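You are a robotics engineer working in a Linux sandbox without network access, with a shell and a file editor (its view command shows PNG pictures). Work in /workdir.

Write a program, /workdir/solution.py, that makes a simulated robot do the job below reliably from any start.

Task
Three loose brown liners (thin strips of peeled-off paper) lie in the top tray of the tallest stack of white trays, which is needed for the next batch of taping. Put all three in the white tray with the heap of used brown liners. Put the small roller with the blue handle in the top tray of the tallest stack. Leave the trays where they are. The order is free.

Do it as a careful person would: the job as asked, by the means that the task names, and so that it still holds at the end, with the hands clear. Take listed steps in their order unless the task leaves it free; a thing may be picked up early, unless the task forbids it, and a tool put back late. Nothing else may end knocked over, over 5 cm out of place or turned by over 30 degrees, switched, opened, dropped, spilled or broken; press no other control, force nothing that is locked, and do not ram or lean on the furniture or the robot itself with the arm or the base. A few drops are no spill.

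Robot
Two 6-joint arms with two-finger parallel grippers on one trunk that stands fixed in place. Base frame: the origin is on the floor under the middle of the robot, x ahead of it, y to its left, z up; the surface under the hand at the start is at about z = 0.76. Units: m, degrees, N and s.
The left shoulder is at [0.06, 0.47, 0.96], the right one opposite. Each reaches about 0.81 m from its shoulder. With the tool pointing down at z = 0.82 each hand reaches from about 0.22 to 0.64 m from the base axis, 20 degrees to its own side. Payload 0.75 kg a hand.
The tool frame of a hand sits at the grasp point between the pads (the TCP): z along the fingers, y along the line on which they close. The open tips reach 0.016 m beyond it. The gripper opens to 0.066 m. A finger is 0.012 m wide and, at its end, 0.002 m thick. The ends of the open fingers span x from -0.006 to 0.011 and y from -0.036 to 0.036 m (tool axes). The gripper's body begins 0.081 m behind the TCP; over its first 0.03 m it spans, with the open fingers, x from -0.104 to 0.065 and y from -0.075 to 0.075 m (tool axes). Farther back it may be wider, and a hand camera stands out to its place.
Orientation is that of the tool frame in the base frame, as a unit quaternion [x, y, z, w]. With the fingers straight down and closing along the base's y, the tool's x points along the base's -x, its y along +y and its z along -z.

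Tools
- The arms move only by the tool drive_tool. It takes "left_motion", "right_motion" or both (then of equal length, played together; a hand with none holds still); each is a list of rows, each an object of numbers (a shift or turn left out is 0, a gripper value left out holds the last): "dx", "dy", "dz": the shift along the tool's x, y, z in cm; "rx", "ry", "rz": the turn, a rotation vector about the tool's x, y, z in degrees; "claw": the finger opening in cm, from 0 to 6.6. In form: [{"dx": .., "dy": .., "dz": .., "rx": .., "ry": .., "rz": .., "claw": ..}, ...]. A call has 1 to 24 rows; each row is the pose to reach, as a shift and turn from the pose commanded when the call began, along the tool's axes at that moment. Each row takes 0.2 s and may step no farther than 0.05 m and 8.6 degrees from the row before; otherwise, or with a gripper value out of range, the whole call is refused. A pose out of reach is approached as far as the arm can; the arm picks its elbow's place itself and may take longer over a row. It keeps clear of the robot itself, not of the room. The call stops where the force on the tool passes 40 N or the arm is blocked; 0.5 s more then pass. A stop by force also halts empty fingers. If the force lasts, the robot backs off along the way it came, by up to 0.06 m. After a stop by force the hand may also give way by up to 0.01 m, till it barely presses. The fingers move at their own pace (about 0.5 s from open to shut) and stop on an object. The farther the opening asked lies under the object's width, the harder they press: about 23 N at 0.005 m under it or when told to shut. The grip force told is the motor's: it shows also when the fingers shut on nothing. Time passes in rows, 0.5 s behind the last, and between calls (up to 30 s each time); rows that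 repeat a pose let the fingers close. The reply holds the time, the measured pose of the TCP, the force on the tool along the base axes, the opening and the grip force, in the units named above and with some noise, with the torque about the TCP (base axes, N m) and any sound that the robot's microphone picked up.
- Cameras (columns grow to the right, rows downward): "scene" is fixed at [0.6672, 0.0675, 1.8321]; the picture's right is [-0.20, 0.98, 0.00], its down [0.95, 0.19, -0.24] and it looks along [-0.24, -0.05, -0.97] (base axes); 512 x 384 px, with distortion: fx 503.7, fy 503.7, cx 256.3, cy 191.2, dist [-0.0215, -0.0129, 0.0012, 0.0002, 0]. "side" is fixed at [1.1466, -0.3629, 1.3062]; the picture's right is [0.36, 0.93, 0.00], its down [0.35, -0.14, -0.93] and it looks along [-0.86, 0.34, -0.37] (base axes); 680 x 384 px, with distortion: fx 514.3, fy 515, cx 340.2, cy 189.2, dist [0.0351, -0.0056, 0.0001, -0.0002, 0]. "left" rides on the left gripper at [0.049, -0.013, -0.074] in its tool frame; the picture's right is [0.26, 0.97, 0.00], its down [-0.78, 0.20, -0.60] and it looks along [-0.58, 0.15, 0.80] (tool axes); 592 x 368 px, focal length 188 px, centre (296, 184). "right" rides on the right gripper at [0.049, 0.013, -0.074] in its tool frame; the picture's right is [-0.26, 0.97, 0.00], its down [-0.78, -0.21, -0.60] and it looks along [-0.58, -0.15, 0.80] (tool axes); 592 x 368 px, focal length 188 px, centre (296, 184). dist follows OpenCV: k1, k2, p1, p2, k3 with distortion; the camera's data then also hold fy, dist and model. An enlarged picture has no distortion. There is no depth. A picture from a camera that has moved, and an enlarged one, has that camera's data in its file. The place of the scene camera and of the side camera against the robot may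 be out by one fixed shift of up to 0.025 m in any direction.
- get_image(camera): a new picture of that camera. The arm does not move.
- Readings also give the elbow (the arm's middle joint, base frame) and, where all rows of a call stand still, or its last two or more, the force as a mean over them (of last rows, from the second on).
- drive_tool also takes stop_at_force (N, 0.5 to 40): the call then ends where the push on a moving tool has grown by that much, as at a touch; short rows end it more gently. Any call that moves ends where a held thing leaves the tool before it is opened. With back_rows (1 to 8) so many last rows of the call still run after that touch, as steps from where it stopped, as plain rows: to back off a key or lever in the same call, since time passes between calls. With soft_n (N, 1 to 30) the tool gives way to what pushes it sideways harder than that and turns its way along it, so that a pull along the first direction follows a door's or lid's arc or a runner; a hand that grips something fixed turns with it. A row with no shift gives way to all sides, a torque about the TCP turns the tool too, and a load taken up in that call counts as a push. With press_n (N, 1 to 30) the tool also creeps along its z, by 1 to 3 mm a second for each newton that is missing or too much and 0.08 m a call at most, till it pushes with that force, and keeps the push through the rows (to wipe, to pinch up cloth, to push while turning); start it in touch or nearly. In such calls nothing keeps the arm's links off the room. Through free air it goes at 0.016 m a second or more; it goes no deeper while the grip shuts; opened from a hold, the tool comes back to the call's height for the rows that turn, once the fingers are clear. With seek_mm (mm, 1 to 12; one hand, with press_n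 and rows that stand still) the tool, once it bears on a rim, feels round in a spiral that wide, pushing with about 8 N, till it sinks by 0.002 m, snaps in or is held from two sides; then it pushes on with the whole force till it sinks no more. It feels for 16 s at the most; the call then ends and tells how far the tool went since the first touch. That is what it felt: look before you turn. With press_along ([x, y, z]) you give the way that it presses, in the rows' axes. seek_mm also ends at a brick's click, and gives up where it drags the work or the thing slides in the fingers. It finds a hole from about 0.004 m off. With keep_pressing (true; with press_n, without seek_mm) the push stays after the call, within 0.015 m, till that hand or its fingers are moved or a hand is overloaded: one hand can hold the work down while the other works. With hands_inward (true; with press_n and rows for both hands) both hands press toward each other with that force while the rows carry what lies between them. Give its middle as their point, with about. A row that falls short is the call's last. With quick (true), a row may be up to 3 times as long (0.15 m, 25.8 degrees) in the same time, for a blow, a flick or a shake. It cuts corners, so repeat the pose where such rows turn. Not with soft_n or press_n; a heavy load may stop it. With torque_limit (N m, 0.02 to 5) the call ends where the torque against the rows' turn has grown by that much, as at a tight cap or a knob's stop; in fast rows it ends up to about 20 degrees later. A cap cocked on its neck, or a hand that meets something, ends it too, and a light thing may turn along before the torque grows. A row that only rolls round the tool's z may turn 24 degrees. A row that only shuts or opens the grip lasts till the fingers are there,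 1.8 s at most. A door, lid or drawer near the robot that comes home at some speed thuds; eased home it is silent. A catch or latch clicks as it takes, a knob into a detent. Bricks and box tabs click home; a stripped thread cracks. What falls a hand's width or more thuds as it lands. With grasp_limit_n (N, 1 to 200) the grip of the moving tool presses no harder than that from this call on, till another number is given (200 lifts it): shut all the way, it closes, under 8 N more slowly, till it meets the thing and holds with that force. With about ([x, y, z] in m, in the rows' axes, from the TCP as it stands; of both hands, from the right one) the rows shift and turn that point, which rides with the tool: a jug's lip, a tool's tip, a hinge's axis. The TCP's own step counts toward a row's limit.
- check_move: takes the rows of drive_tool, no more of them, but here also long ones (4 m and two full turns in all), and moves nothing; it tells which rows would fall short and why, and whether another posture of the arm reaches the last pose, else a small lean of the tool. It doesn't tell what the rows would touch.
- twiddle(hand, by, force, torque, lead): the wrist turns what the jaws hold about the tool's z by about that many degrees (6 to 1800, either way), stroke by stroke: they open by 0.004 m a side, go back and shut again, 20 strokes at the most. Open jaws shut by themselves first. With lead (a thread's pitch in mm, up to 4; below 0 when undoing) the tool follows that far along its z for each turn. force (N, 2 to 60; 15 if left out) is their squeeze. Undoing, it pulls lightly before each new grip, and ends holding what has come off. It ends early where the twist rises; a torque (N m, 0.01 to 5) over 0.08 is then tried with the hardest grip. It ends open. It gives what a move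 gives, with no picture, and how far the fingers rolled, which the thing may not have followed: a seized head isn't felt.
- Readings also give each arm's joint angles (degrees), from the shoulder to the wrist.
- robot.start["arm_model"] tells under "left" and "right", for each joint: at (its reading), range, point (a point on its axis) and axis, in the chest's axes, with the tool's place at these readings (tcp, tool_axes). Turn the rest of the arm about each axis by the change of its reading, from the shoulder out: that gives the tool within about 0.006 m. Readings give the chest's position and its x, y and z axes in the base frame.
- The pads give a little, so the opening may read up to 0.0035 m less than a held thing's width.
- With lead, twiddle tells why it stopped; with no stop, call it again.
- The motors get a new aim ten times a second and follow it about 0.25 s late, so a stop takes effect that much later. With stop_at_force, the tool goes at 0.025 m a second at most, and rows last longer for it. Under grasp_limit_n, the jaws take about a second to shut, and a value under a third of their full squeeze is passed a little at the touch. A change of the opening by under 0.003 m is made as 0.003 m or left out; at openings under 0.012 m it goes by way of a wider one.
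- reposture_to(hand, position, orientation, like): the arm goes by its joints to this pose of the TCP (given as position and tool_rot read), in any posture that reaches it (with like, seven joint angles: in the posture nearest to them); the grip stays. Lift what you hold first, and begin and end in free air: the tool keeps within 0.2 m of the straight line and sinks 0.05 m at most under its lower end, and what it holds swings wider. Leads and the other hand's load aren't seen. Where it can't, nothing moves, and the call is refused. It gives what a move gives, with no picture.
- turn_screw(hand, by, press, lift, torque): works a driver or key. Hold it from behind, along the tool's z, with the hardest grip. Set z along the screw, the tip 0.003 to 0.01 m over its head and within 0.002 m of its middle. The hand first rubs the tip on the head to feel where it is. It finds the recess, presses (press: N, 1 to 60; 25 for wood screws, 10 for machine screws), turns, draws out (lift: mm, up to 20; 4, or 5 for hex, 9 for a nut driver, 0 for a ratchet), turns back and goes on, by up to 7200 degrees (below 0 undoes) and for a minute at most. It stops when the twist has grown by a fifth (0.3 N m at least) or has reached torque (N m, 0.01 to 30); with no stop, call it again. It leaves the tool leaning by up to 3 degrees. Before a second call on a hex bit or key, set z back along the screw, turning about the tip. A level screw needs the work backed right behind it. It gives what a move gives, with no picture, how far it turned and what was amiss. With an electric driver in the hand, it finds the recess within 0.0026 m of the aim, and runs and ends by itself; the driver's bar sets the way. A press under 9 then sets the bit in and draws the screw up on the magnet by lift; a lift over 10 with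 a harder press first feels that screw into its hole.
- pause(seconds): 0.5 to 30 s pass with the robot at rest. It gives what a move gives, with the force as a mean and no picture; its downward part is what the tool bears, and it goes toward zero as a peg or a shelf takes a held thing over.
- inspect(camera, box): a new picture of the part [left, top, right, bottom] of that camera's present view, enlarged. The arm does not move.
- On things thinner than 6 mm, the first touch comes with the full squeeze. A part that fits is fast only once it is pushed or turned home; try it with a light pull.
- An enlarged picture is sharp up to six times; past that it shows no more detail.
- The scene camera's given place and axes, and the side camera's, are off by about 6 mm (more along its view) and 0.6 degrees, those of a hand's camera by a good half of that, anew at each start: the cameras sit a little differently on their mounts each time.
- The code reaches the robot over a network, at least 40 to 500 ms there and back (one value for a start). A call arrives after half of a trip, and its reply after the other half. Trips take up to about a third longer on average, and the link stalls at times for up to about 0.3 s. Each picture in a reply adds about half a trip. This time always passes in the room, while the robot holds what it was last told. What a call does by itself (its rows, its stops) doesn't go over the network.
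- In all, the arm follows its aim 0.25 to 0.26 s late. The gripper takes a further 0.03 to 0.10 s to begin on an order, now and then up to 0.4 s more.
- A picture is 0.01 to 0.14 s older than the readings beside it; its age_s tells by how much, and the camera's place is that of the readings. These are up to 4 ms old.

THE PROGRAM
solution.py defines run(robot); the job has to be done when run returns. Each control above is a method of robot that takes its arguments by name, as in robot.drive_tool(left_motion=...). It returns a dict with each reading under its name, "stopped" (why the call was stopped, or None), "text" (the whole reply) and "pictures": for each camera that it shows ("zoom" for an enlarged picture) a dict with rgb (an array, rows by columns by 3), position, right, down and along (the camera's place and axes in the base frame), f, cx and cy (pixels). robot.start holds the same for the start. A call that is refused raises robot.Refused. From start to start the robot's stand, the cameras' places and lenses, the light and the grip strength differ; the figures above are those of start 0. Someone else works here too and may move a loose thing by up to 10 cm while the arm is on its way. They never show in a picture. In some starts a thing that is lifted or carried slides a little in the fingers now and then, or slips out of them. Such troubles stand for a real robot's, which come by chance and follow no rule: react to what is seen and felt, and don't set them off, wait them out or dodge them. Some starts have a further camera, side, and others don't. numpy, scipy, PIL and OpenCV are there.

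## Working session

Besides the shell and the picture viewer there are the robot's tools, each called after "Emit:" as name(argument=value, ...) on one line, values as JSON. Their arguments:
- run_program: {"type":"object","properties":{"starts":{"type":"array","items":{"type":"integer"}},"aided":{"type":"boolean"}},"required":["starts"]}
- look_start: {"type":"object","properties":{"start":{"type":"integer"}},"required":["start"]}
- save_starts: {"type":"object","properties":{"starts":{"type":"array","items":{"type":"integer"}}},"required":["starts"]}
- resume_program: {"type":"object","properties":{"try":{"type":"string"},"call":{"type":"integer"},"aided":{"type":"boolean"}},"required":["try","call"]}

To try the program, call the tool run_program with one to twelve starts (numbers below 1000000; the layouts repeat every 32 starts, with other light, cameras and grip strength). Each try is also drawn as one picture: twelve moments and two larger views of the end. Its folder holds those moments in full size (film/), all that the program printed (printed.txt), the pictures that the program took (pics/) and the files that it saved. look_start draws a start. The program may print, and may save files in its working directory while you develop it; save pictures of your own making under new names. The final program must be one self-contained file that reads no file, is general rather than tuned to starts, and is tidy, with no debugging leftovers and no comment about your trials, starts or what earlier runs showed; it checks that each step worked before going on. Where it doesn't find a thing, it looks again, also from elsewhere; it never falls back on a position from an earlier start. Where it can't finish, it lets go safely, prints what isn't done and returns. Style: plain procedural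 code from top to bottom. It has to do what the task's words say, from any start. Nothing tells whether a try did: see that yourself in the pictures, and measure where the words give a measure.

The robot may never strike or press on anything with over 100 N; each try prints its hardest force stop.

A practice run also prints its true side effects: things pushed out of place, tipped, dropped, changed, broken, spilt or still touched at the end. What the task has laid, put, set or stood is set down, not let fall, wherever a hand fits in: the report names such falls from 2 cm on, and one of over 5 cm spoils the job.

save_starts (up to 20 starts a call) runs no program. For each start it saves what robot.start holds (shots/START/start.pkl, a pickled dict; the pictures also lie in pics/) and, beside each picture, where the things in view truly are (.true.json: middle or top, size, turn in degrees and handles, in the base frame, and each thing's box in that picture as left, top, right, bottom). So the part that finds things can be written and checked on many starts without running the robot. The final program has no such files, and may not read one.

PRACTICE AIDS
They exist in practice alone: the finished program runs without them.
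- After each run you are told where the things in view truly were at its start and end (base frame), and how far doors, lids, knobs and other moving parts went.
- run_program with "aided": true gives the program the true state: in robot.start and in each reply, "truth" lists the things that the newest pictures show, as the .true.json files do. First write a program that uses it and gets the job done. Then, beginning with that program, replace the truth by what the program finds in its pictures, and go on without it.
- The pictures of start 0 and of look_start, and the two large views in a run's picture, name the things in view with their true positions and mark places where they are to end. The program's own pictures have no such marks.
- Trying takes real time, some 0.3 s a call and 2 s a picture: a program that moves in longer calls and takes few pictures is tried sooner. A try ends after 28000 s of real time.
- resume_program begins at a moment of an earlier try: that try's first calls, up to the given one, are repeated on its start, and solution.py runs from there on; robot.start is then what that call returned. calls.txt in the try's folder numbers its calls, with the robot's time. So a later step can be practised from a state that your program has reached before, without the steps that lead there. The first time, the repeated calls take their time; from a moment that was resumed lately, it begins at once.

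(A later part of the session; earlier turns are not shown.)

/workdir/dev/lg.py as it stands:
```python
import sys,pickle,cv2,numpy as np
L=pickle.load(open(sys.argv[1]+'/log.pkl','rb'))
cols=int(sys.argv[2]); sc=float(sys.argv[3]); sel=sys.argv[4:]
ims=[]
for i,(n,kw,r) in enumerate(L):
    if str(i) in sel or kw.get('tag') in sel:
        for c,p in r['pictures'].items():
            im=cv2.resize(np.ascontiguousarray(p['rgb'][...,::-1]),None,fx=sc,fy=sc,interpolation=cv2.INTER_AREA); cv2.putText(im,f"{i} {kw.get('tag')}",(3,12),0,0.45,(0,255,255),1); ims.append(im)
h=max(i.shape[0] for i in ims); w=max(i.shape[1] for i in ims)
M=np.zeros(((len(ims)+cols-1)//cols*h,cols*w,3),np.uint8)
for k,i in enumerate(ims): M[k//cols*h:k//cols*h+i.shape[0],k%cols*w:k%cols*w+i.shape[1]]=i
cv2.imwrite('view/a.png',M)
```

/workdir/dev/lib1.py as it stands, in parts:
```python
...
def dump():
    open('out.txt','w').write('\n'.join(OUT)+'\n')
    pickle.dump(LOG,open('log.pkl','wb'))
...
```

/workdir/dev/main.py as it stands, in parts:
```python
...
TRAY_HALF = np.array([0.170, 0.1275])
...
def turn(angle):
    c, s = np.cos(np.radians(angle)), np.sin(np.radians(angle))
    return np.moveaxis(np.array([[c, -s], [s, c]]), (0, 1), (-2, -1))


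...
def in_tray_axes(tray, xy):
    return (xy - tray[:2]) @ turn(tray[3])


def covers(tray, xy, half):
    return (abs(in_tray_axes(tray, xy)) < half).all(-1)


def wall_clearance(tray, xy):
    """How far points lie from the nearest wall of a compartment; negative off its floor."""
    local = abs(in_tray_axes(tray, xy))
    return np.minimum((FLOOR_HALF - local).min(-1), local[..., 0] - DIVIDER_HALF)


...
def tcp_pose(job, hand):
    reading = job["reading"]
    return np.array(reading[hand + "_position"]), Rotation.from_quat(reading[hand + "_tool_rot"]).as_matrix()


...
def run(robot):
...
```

View /workdir/view/a.png

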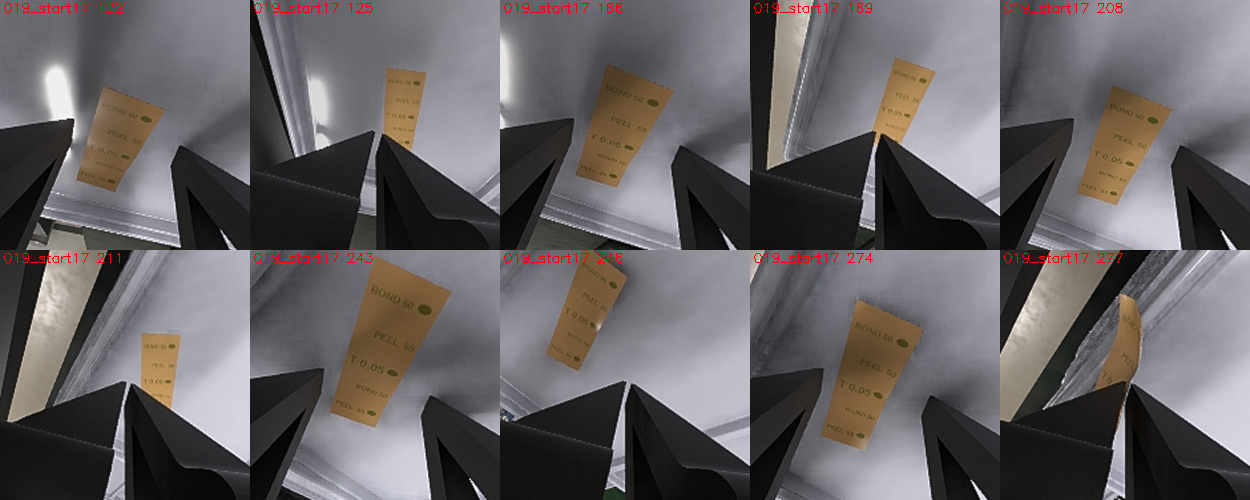

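```bash
cd /workdir && cat > dev/t9.py <<'E'
import pickle,sys,re,numpy as np,cv2,glob,time
sys.path.insert(0,'dev'); from main import *
from scipy.optimize import least_squares
np.set_printoptions(precision=1,suppress=True,linewidth=200)
def lean(pic,tray,draw=None):
    grey=cv2.cvtColor(pic['rgb'],cv2.COLOR_RGB2GRAY)
    seg=cv2.createLineSegmentDetector().detect(grey)[0].reshape(-1,2,2).astype(float)
    rays=pic['along']+(seg[...,:1]-pic['cx'])/pic['f']*pic['right']+(seg[...,1:]-pic['cy'])/pic['f']*pic['down']
    xy=pic['position'][:2]+rays[...,:2]*(tray[2]-pic['position'][2])/np.minimum(rays[...,2:],-1e-3)
    length=np.linalg.norm(seg[:,0]-seg[:,1],axis=1)
    keep=(length>25)&covers(tray,xy,TRAY_HALF+0.04).all(1)&(wall_clearance(tray,xy)<0.04).all(1)
    n=np.cross(rays[keep,0],rays[keep,1]); n/=np.linalg.norm(n,axis=1)[:,None]; w=length[keep]
    dirs=np.vstack([turn(tray[3]),[0,0]])
    def cost(v):
        e=np.degrees(abs(Rotation.from_rotvec(v,degrees=True).apply(n)@dirs).min(1))
        return -(w*np.exp(-(e/s)**2/2)).sum()+1.0*(v@v)
    v=np.zeros(3)
    for s in (4,2,1,0.5): v=minimize(cost,v).x
    if draw is not None:
        im=pic['rgb'][...,::-1].copy(); e=np.degrees(abs(Rotation.from_rotvec(v,degrees=True).apply(n)@dirs).min(1))
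        for q,ee in zip(seg[keep],e): cv2.line(im,tuple(q[0].astype(int)),tuple(q[1].astype(int)),(0,255,0) if ee<1 else (0,0,255),1)
        draw.append(im)
    return v,-cost(v)
if __name__=='__main__':
  ims=[]
  for d in sys.argv[1:]:
    L=pickle.load(open(d+'/log.pkl','rb')); lines=[' '.join(l.split()) for l in open(d+'/out.txt')]; print(d); cur=[]; n0=None; out=''
    for l in lines:
        i=int(l.split()[0]); name=l.split()[1]
        if name=='survey':
            tray=np.array([float(x) for x in re.findall(r'-?\d+\.?\d*',l.split('trays (')[1].split(']')[0])]); n1=l.count('<paper')
            if out: print(out,'OK' if n1<n0 else 'miss/relay')
            n0=n1; cur=[]; out=''
        if name=='match' and '<paper' in l: cur.append(i)
        if name=='straddle' and '<paper' in l and not l.endswith('None'):
            hand=l.split()[3]; out=f'{i} {hand[0]} '
            for j in cur[:2]+cur[-1:]:
                pic={k:(np.array(v) if isinstance(v,list) else v) for k,v in L[j][2]['pictures'][hand].items()}
                tcp,ax=tcp_pose({'reading':L[j-1][2]},hand); v,q=lean(pic,tray,ims)
                roll=np.degrees(np.arcsin(Rotation.from_rotvec(v,degrees=True).apply(ax[:,1])[2]))
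                out+=f'{v} q{q:.0f} r{roll:.1f}({np.degrees(np.arcsin(ax[2,1])):.1f}) | '
  cv2.imwrite('view/a.png',cv2.resize(np.vstack([np.hstack(ims[k:k+3]) for k in (0,3,6)]),None,fx=0.7,fy=0.7,interpolation=cv2.INTER_AREA))
E
python -c "import cv2;print(cv2.__version__)"; python dev/t9.py runs/019_start17 runs/019_start16 runs/019_start18 runs/019_start19 runs/019_start14
```

```text
4.12.0
runs/019_start17
17 l [-1.   3.7  3.7] q2331 r-2.2(-0.7) | [-1.1  3.9  4. ] q2337 r-0.7(0.8) | [-1.2  3.6  4.3] q2354 r-0.9(0.3) |  OK
48 l [-3.1  3.6  3.8] q2277 r-4.3(0.4) | [-3.1  3.5  4.1] q2066 r-5.0(-0.3) | [-3.2  3.3  4.2] q1271 r-4.8(-0.2) |  miss/relay
88 l [-2.9  3.1  3.5] q2066 r-4.5(-0.3) | [-3.1  3.4  3.8] q1457 r-4.4(0.2) | [-3.1  3.6  4.6] q1332 r-4.4(0.3) |  OK
122 l [-1.8  4.2  3.6] q2257 r-3.8(-0.0) | [-1.7  4.3  3.8] q1839 r-3.4(0.5) | [-1.8  4.2  4.2] q1390 r-3.7(0.1) |  miss/relay
166 l [-1.8  4.1  3.7] q2029 r-4.4(-0.0) | [-1.8  4.   4.2] q2054 r-4.2(-0.0) | [-1.9  4.4  4.4] q1211 r-3.2(1.4) |  miss/relay
208 l [-1.7  3.9  3.6] q2144 r-4.0(0.2) | [-2.7  4.9  2.4] q1381 r-5.5(-0.1) | [-1.6  4.3  4.4] q784 r-4.2(0.3) |  miss/relay
243 l [-1.7  3.9  3.6] q1338 r-3.8(0.5) | [-2.5  5.2  2.7] q978 r-5.5(0.2) | [-1.9  4.1  4.3] q979 r-4.9(-0.5) |  miss/relay
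274 l [-1.7  3.8  3.6] q1526 r-3.8(0.4) | [-1.7  4.   3.7] q1336 r-4.4(-0.1) | [-1.6  3.8  4.3] q989 r-4.1(0.0) |  OK
runs/019_start16
20 l [-2.8 -1.7 -1.4] q2091 r-3.4(-0.1) | [-2.9 -2.1 -1.2] q1920 r-3.4(0.1) | [-2.9 -2.  -1.2] q1731 r-4.7(-1.2) |  miss/relay
52 l [-2.8 -0.8 -1.4] q2518 r2.5(-0.3) | [-2.7 -0.9 -1.2] q2592 r2.3(-0.4) | [-2.6 -1.1 -1.2] q2283 r4.0(1.1) |  miss/relay
82 l [-2.8 -1.7 -1.4] q1812 r-2.3(1.0) | [-2.7 -2.3 -1.2] q1390 r-2.2(1.3) | [-2.8 -2.4 -1.1] q1525 r-5.8(-2.2) |  OK
130 l [-2.6 -2.4 -1.3] q2097 r0.1(0.3) | [-2.5 -2.5 -1.1] q1911 r-0.2(-0.2) | [-2.4 -2.7 -1. ] q836 r0.2(-0.0) |  OK
168 l [-2.8 -2.1  0.9] q1940 r1.8(-0.8) | [-3.  -2.   0.7] q1967 r2.6(0.1) | [-3.  -1.5  0.5] q1500 r2.8(0.7) |  OK
runs/019_start18
21 l [-1.6 -0.3  0.9] q2177 r-1.1(0.5) | [-1.6 -0.3  1.1] q1968 r-2.0(-0.4) | [-1.5 -0.3  1.2] q1958 r-3.0(-1.6) |  miss/relay
56 l [-1.5 -0.4  1.1] q2233 r1.5(-0.1) | [-1.5 -0.3  1.3] q2408 r1.3(-0.2) | [-1.6  0.1  1.4] q2390 r3.5(2.2) |  OK
96 l [-1.6 -0.3  2. ] q2197 r0.9(0.2) | [-1.5 -0.4  2.1] q2075 r0.9(0.2) | [-1.6 -0.2  2.1] q1215 r1.4(0.7) |  OK
133 l [-2.  -0.6  1.4] q2225 r-1.0(-0.1) | [-1.9 -0.5  1.5] q2062 r-0.8(0.1) | [-1.9 -0.7  1.6] q1212 r-0.3(0.4) |  OK
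runs/019_start19
17 l [-1.9  1.7  1.9] q1916 r-0.3(0.4) | [-2.   1.5  2.2] q2092 r-1.2(-0.3) | [-1.9  1.7  2.5] q2386 r-0.2(0.4) |  OK
56 l [-3.1  1.7  2.6] q2488 r-3.4(0.0) | [-3.2  1.7  2.8] q1971 r-3.6(-0.1) | [-0.8  1.1  2.9] q947 r-1.0(0.4) |  OK
93 l [-2.1  2.3  2.8] q2027 r-1.7(0.1) | [-2.1  2.1  3.2] q2441 r-1.3(0.3) | [-2.2  2.4  3.3] q1691 r-1.9(-0.0) |  OK
runs/019_start14
21 l [ 3.3 -3.1  1. ] q2420 r-1.6(-0.4) | [ 4.1 -3.7  0.2] q1780 r1.7(0.1) | [ 4.  -3.6 -0.4] q1819 r0.2(-1.3) |  OK
57 l [ 3.5 -2.4  0.7] q2488 r4.5(0.3) | [ 3.6 -2.4  0.3] q2237 r3.9(-0.2) | [ 3.5 -2.4  0.1] q2115 r4.1(-0.0) |  OK
92 l [ 3.3 -2.6  0.7] q1965 r1.3(-0.4) | [ 3.5 -2.8  0.1] q1565 r1.0(-0.8) | [ 3.3 -2.3 -0.4] q1566 r2.6(1.3) |  OK
```

View /workdir/view/a.png

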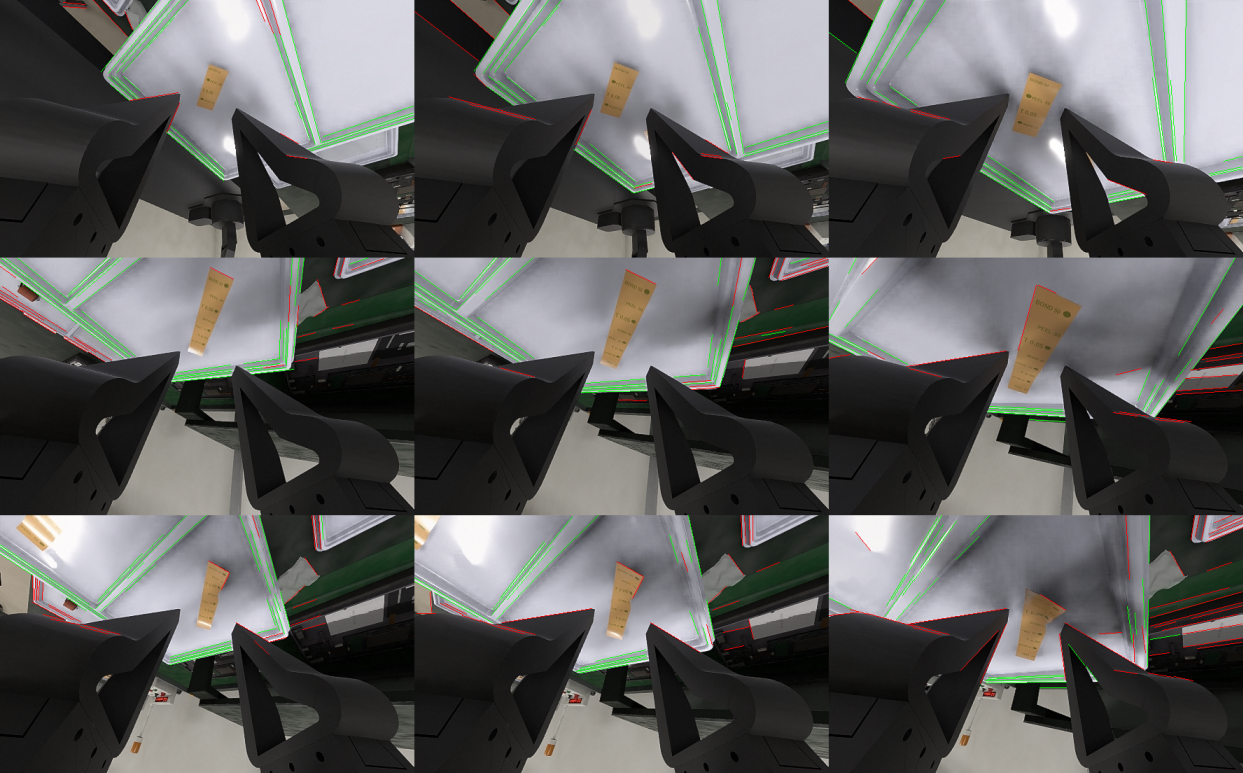

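```bash
cd /workdir; grep -E "^(4[4-9]|5[0-9]|14[0-9]|15[0-9]|16[0-9]|17[0-2]) (survey|match|plan_liner_grip|touch)" runs/019_start38/out.txt | sed -E 's/trays \(.*\) liners/liners/; s/roller.*//' | cut -c1-190 | head -30; python - <<'E'
import pickle
L=pickle.load(open('runs/019_start4/log.pkl','rb'))
for i in range(132,143):
    n,k,r=L[i]; print(i,r.get('right_position'),r.get('right_contact_force'),r.get('right_joint angles'),len(k.get('right_motion',[])),bool(r.get('stopped')))
E
python dev/lg.py runs/019_start38 2 0.9 57 148 172 186
```

```text
44 survey ( scene 0) -> True t 71.8 shift [-0.005 -0.01  -0.   ] liners (<paper [ 0.399 -0.081] z0.920 n1322> <paper [ 0.397 -0.169] z0.920 n1603>) 
44 plan_liner_grip ( left <paper [ 0.399 -0.081] z0.920 n1322>) -> ([ 0.395 -0.083 0.92 -102.529 36. ] 81.1509) 
44 plan_liner_grip ( right <paper [ 0.399 -0.081] z0.920 n1322>) -> ([ 0.399 -0.081 0.92 -327.529 0. ] 0.5916) 
44 plan_liner_grip ( left <paper [ 0.397 -0.169] z0.920 n1603>) -> ([ 0.398 -0.164 0.92 -73.142 45. ] 83.5862) 
44 plan_liner_grip ( right <paper [ 0.397 -0.169] z0.920 n1603>) -> ([ 0.397 -0.169 0.92 76.715 0. ] 1.0576) 
44 plan_liner_grip ( left <paper [ 0.399 -0.081] z0.920 n1322> [0. 0.]) -> ([ 0.395 -0.083 0.92 -102.529 36. ] 81.1509) 
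48 match ( <paper [ 0.399 -0.081] z0.920 n1322> 0.9199 [0. 0.] 0.0500) -> [0. 0.017] 
48 plan_liner_grip ( left <paper [ 0.399 -0.081] z0.920 n1322> [0. 0.017]) -> ([ 0.392 -0.085 0.92 -112.527 36. ] 72.4595) 
51 match ( <paper [ 0.399 -0.081] z0.920 n1322> 0.9199 [0. 0.017] 0.0300) -> [0.001 0.018] 
56 touch_down ( left 2) -> 0.9063 tip [ 0.393 -0.071  0.906] gap 0.0417 0.1 F [11.9, -12.8, 9.0]
57 match ( <paper [ 0.399 -0.081] z0.920 n1322> 0.9063 [0.001 0.018] 0.0350) -> None 
141 survey ( scene 0) -> True t 230.7 shift [-0.009 -0.013  0.002] liners (<paper [ 0.352 -0.079] z0.922 n1032>) 
141 plan_liner_grip ( left <paper [ 0.352 -0.079] z0.922 n1032>) -> ([ 0.359 -0.078 0.922 -93.355 30. ] 55.6946) 
141 plan_liner_grip ( right <paper [ 0.352 -0.079] z0.922 n1032>) -> ([ 0.359 -0.081 0.922 87.245 0. ] 40.5180) 
141 plan_liner_grip ( left <paper [ 0.352 -0.079] z0.922 n1032> [0. 0.]) -> ([ 0.359 -0.078 0.922 -93.355 30. ] 55.6946) 
145 match ( <paper [ 0.352 -0.079] z0.922 n1032> 0.9221 [0. 0.] 0.0500) -> [-0.047 0. ] 
145 plan_liner_grip ( left <paper [ 0.352 -0.079] z0.922 n1032> [-0.047 0. ]) -> ([ 0.359 -0.078 0.922 -93.355 21. ] 52.1593) 
148 match ( <paper [ 0.352 -0.079] z0.922 n1032> 0.9221 [-0.047 0. ] 0.0300) -> None 
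155 survey ( scene 0) -> True t 255.1 shift [-0.009 -0.013  0.002] liners (<paper [ 0.352 -0.079] z0.922 n1024>) 
155 plan_liner_grip ( left <paper [ 0.352 -0.079] z0.922 n1024>) -> ([ 0.359 -0.066 0.922 -94.08 21. ] 56.2327) 
155 plan_liner_grip ( right <paper [ 0.352 -0.079] z0.922 n1024>) -> ([ 0.359 -0.066 0.922 85.92 0. ] 40.1489) 
155 plan_liner_grip ( left <paper [ 0.352 -0.079] z0.922 n1024> [0. 0.]) -> ([ 0.359 -0.066 0.922 -94.08 21. ] 56.2327) 
159 match ( <paper [ 0.352 -0.079] z0.922 n1024> 0.9219 [0. 0.] 0.0500) -> [-0.042 0.001] 
159 plan_liner_grip ( left <paper [ 0.352 -0.079] z0.922 n1024> [-0.042 0.001]) -> ([ 0.359 -0.066 0.922 -94.08 21. ] 50.6933) 
162 match ( <paper [ 0.352 -0.079] z0.922 n1024> 0.9219 [-0.042 0.001] 0.0300) -> [-0.07 0.023] 
168 touch_down ( left 4) -> 0.9119 tip [ 0.289 -0.045  0.912] gap 0.0417 0.0 F [2.0, -3.5, 10.4]
169 match ( <paper [ 0.352 -0.079] z0.922 n1024> 0.9119 [-0.07 0.023] 0.0350) -> [-0.077 0.03 ] 
170 plan_liner_grip ( left <paper [ 0.352 -0.079] z0.922 n1024> [-0.077 0.03 ]) -> ([ 0.36 -0.063 0.922 -94.348 6. ] 44.3274) 
172 match ( <paper [ 0.352 -0.079] z0.922 n1024> 0.9119 [-0.077 0.03 ] 0.0300) -> None 
132 [0.4347, -0.328, 0.8188] [-0.6, -1.2, 7.2] [13.1, 21.1, 0.0, 112.7, 22.7, 43.4, -89.2] 2 False
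133 [0.4332, -0.3281, 1.0019] [-1.5, -0.2, -10.1] [13.2, 6.9, 0.0, 93.9, 15.6, 77.9, -75.6] 10 False
134 [0.4332, -0.3289, 1.0238] [-1.7, -0.2, -9.3] [13.5, 4.5, 0.0, 92.8, 14.8, 78.5, -75.0] 1 False
135 [0.4206, -0.0106, 1.0381] [-20.9, -24.2, -14.1] [49.3, 43.6, 0.0, 28.2, 7.5, 94.1, -33.8] 15 False
136 [0.4226, -0.0072, 0.9818] [6.3, 5.3, 1.3] [49.2, 44.3, 0.0, 37.5, 8.2, 87.2, -34.5] 2 True
137 [0.4198, -0.0086, 0.9871] [-5.9, -7.8, -2.4] [48.9, 43.3, 0.0, 38.4, 9.1, 87.1, -35.0] 2 True
138 [0.4194, -0.0106, 0.9795] [16.1, 19.8, 0.9] [48.9, 42.8, 0.0, 40.8, 8.9, 85.7, -35.0] 3 False
139 [0.4223, -0.0102, 0.9704] [22.9, 25.9, 4.6] [48.6, 39.9, 0.0, 48.2, 9.4, 78.4, -36.7] 1 False
140 [0.4226, -0.0106, 0.9372] [20.6, 23.0, 4.0] [48.6, 39.6, 0.0, 55.2, 9.8, 71.3, -37.9] 12 False
141 [0.423, -0.0098, 0.9363] [14.8, 16.3, 10.7] [48.6, 38.7, 0.0, 57.2, 10.0, 68.9, -38.2] 6 False
142 [0.4212, -0.0088, 0.9369] [4.6, 6.6, 4.0] [48.7, 38.6, 0.0, 57.2, 10.2, 69.0, -38.2] 2 False
```

View /workdir/view/a.png

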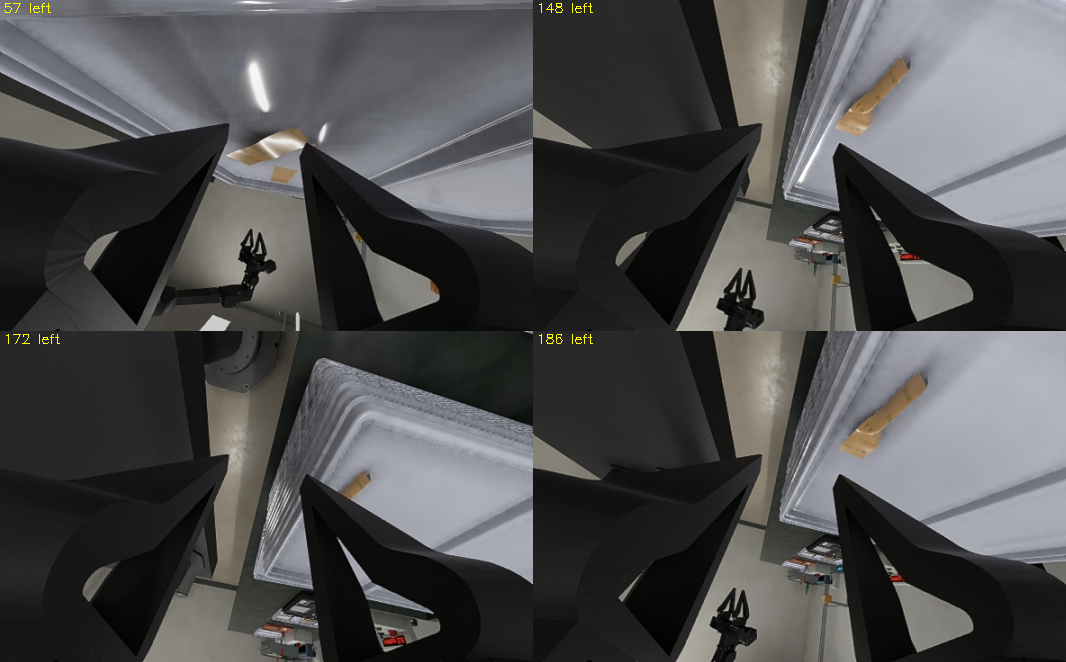

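```bash
cd /workdir && cat > dev/replay.py <<'E'
# replays logged runs through the code that made them, capturing the inputs of match / survey
import pickle,sys,copy,importlib,numpy as np
sys.path.insert(0,'dev'); M=importlib.import_module(sys.argv[1])
for d in sys.argv[2:]:
    importlib.reload(M)
    L=pickle.load(open(d+'/log.pkl','rb')); st={'i':0}; cap=[]
    class R:
        start=L[0][2]
        class Refused(Exception): pass
        def __getattr__(s,n):
            def f(**k):
                st['i']+=1; assert L[st['i']][0]==n; return L[st['i']][2]
            return f
    m0,s0=M.match,M.survey
    def match(pic,thing,floor,around,reach):
        r=m0(pic,thing,floor,around,reach); cap.append(('match',st['i'],thing,floor,around,reach,r,sys._getframe(1).f_code.co_name)); return r
    def survey(job,*a):
        r=s0(job,*a); cap.append(('survey',st['i'],{k:copy.deepcopy(job[k]) for k in ('trays','heap tray','heap','liners','roller')})); return r
    l0=M.left_behind
    def left_behind(job,hand,liner,spot):
        r=l0(job,hand,liner,spot); cap.append(('left',st['i'],hand,liner,spot,r)); return r
    M.match,M.survey,M.left_behind=match,survey,left_behind
    M.run(R()); pickle.dump(cap,open(d+'/cap.pkl','wb'))
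    sv=[c[2] for c in cap if c[0]=='survey']; out=[]
    for a,b in zip(sv,sv[1:]):
        t=M.cKDTree(M.in_tray_axes(a['heap tray'],a['heap'])); new=(t.query(M.in_tray_axes(b['heap tray'],b['heap']))[0]>0.006).sum()
        out.append((sum(len(l['points']) for l in a['liners'])-sum(len(l['points']) for l in b['liners']),int(new)))
    print(d,out)
E
time python dev/replay.py main_v4 runs/019_*
```

```text
runs/019_start14 [(1345, 748), (2455, 1906), (1656, 510), (0, 0)]
runs/019_start16 [(1, 0), (91, 0), (1253, 1150), (2449, 1201), (1638, 1356), (0, 0)]
runs/019_start17 [(1362, 654), (-16, 0), (2461, 550), (16, 676), (-4, 0), (-8, 0), (-7, 0), (1572, 1584), (0, 0)]
runs/019_start18 [(79, 0), (1274, 1123), (1677, 958), (2495, 880), (0, 0)]
runs/019_start19 [(1377, 546), (2318, 813), (1605, 775), (0, 0)]
runs/019_start38 [(2450, 2192), (3, 0), (556, 0), (1334, 326), (8, 0), (-3, 0), (1, 0), (335, 0), (691, 992), (0, 0)]
runs/019_start4 [(1343, 644), (1623, 387), (1543, 1417), (0, 0)]
runs/019_start8 [(2408, 2033), (1665, 1283), (1385, 526), (0, 0)]
real	3m55.130s
user	3m54.197s
sys	0m2.689s
```

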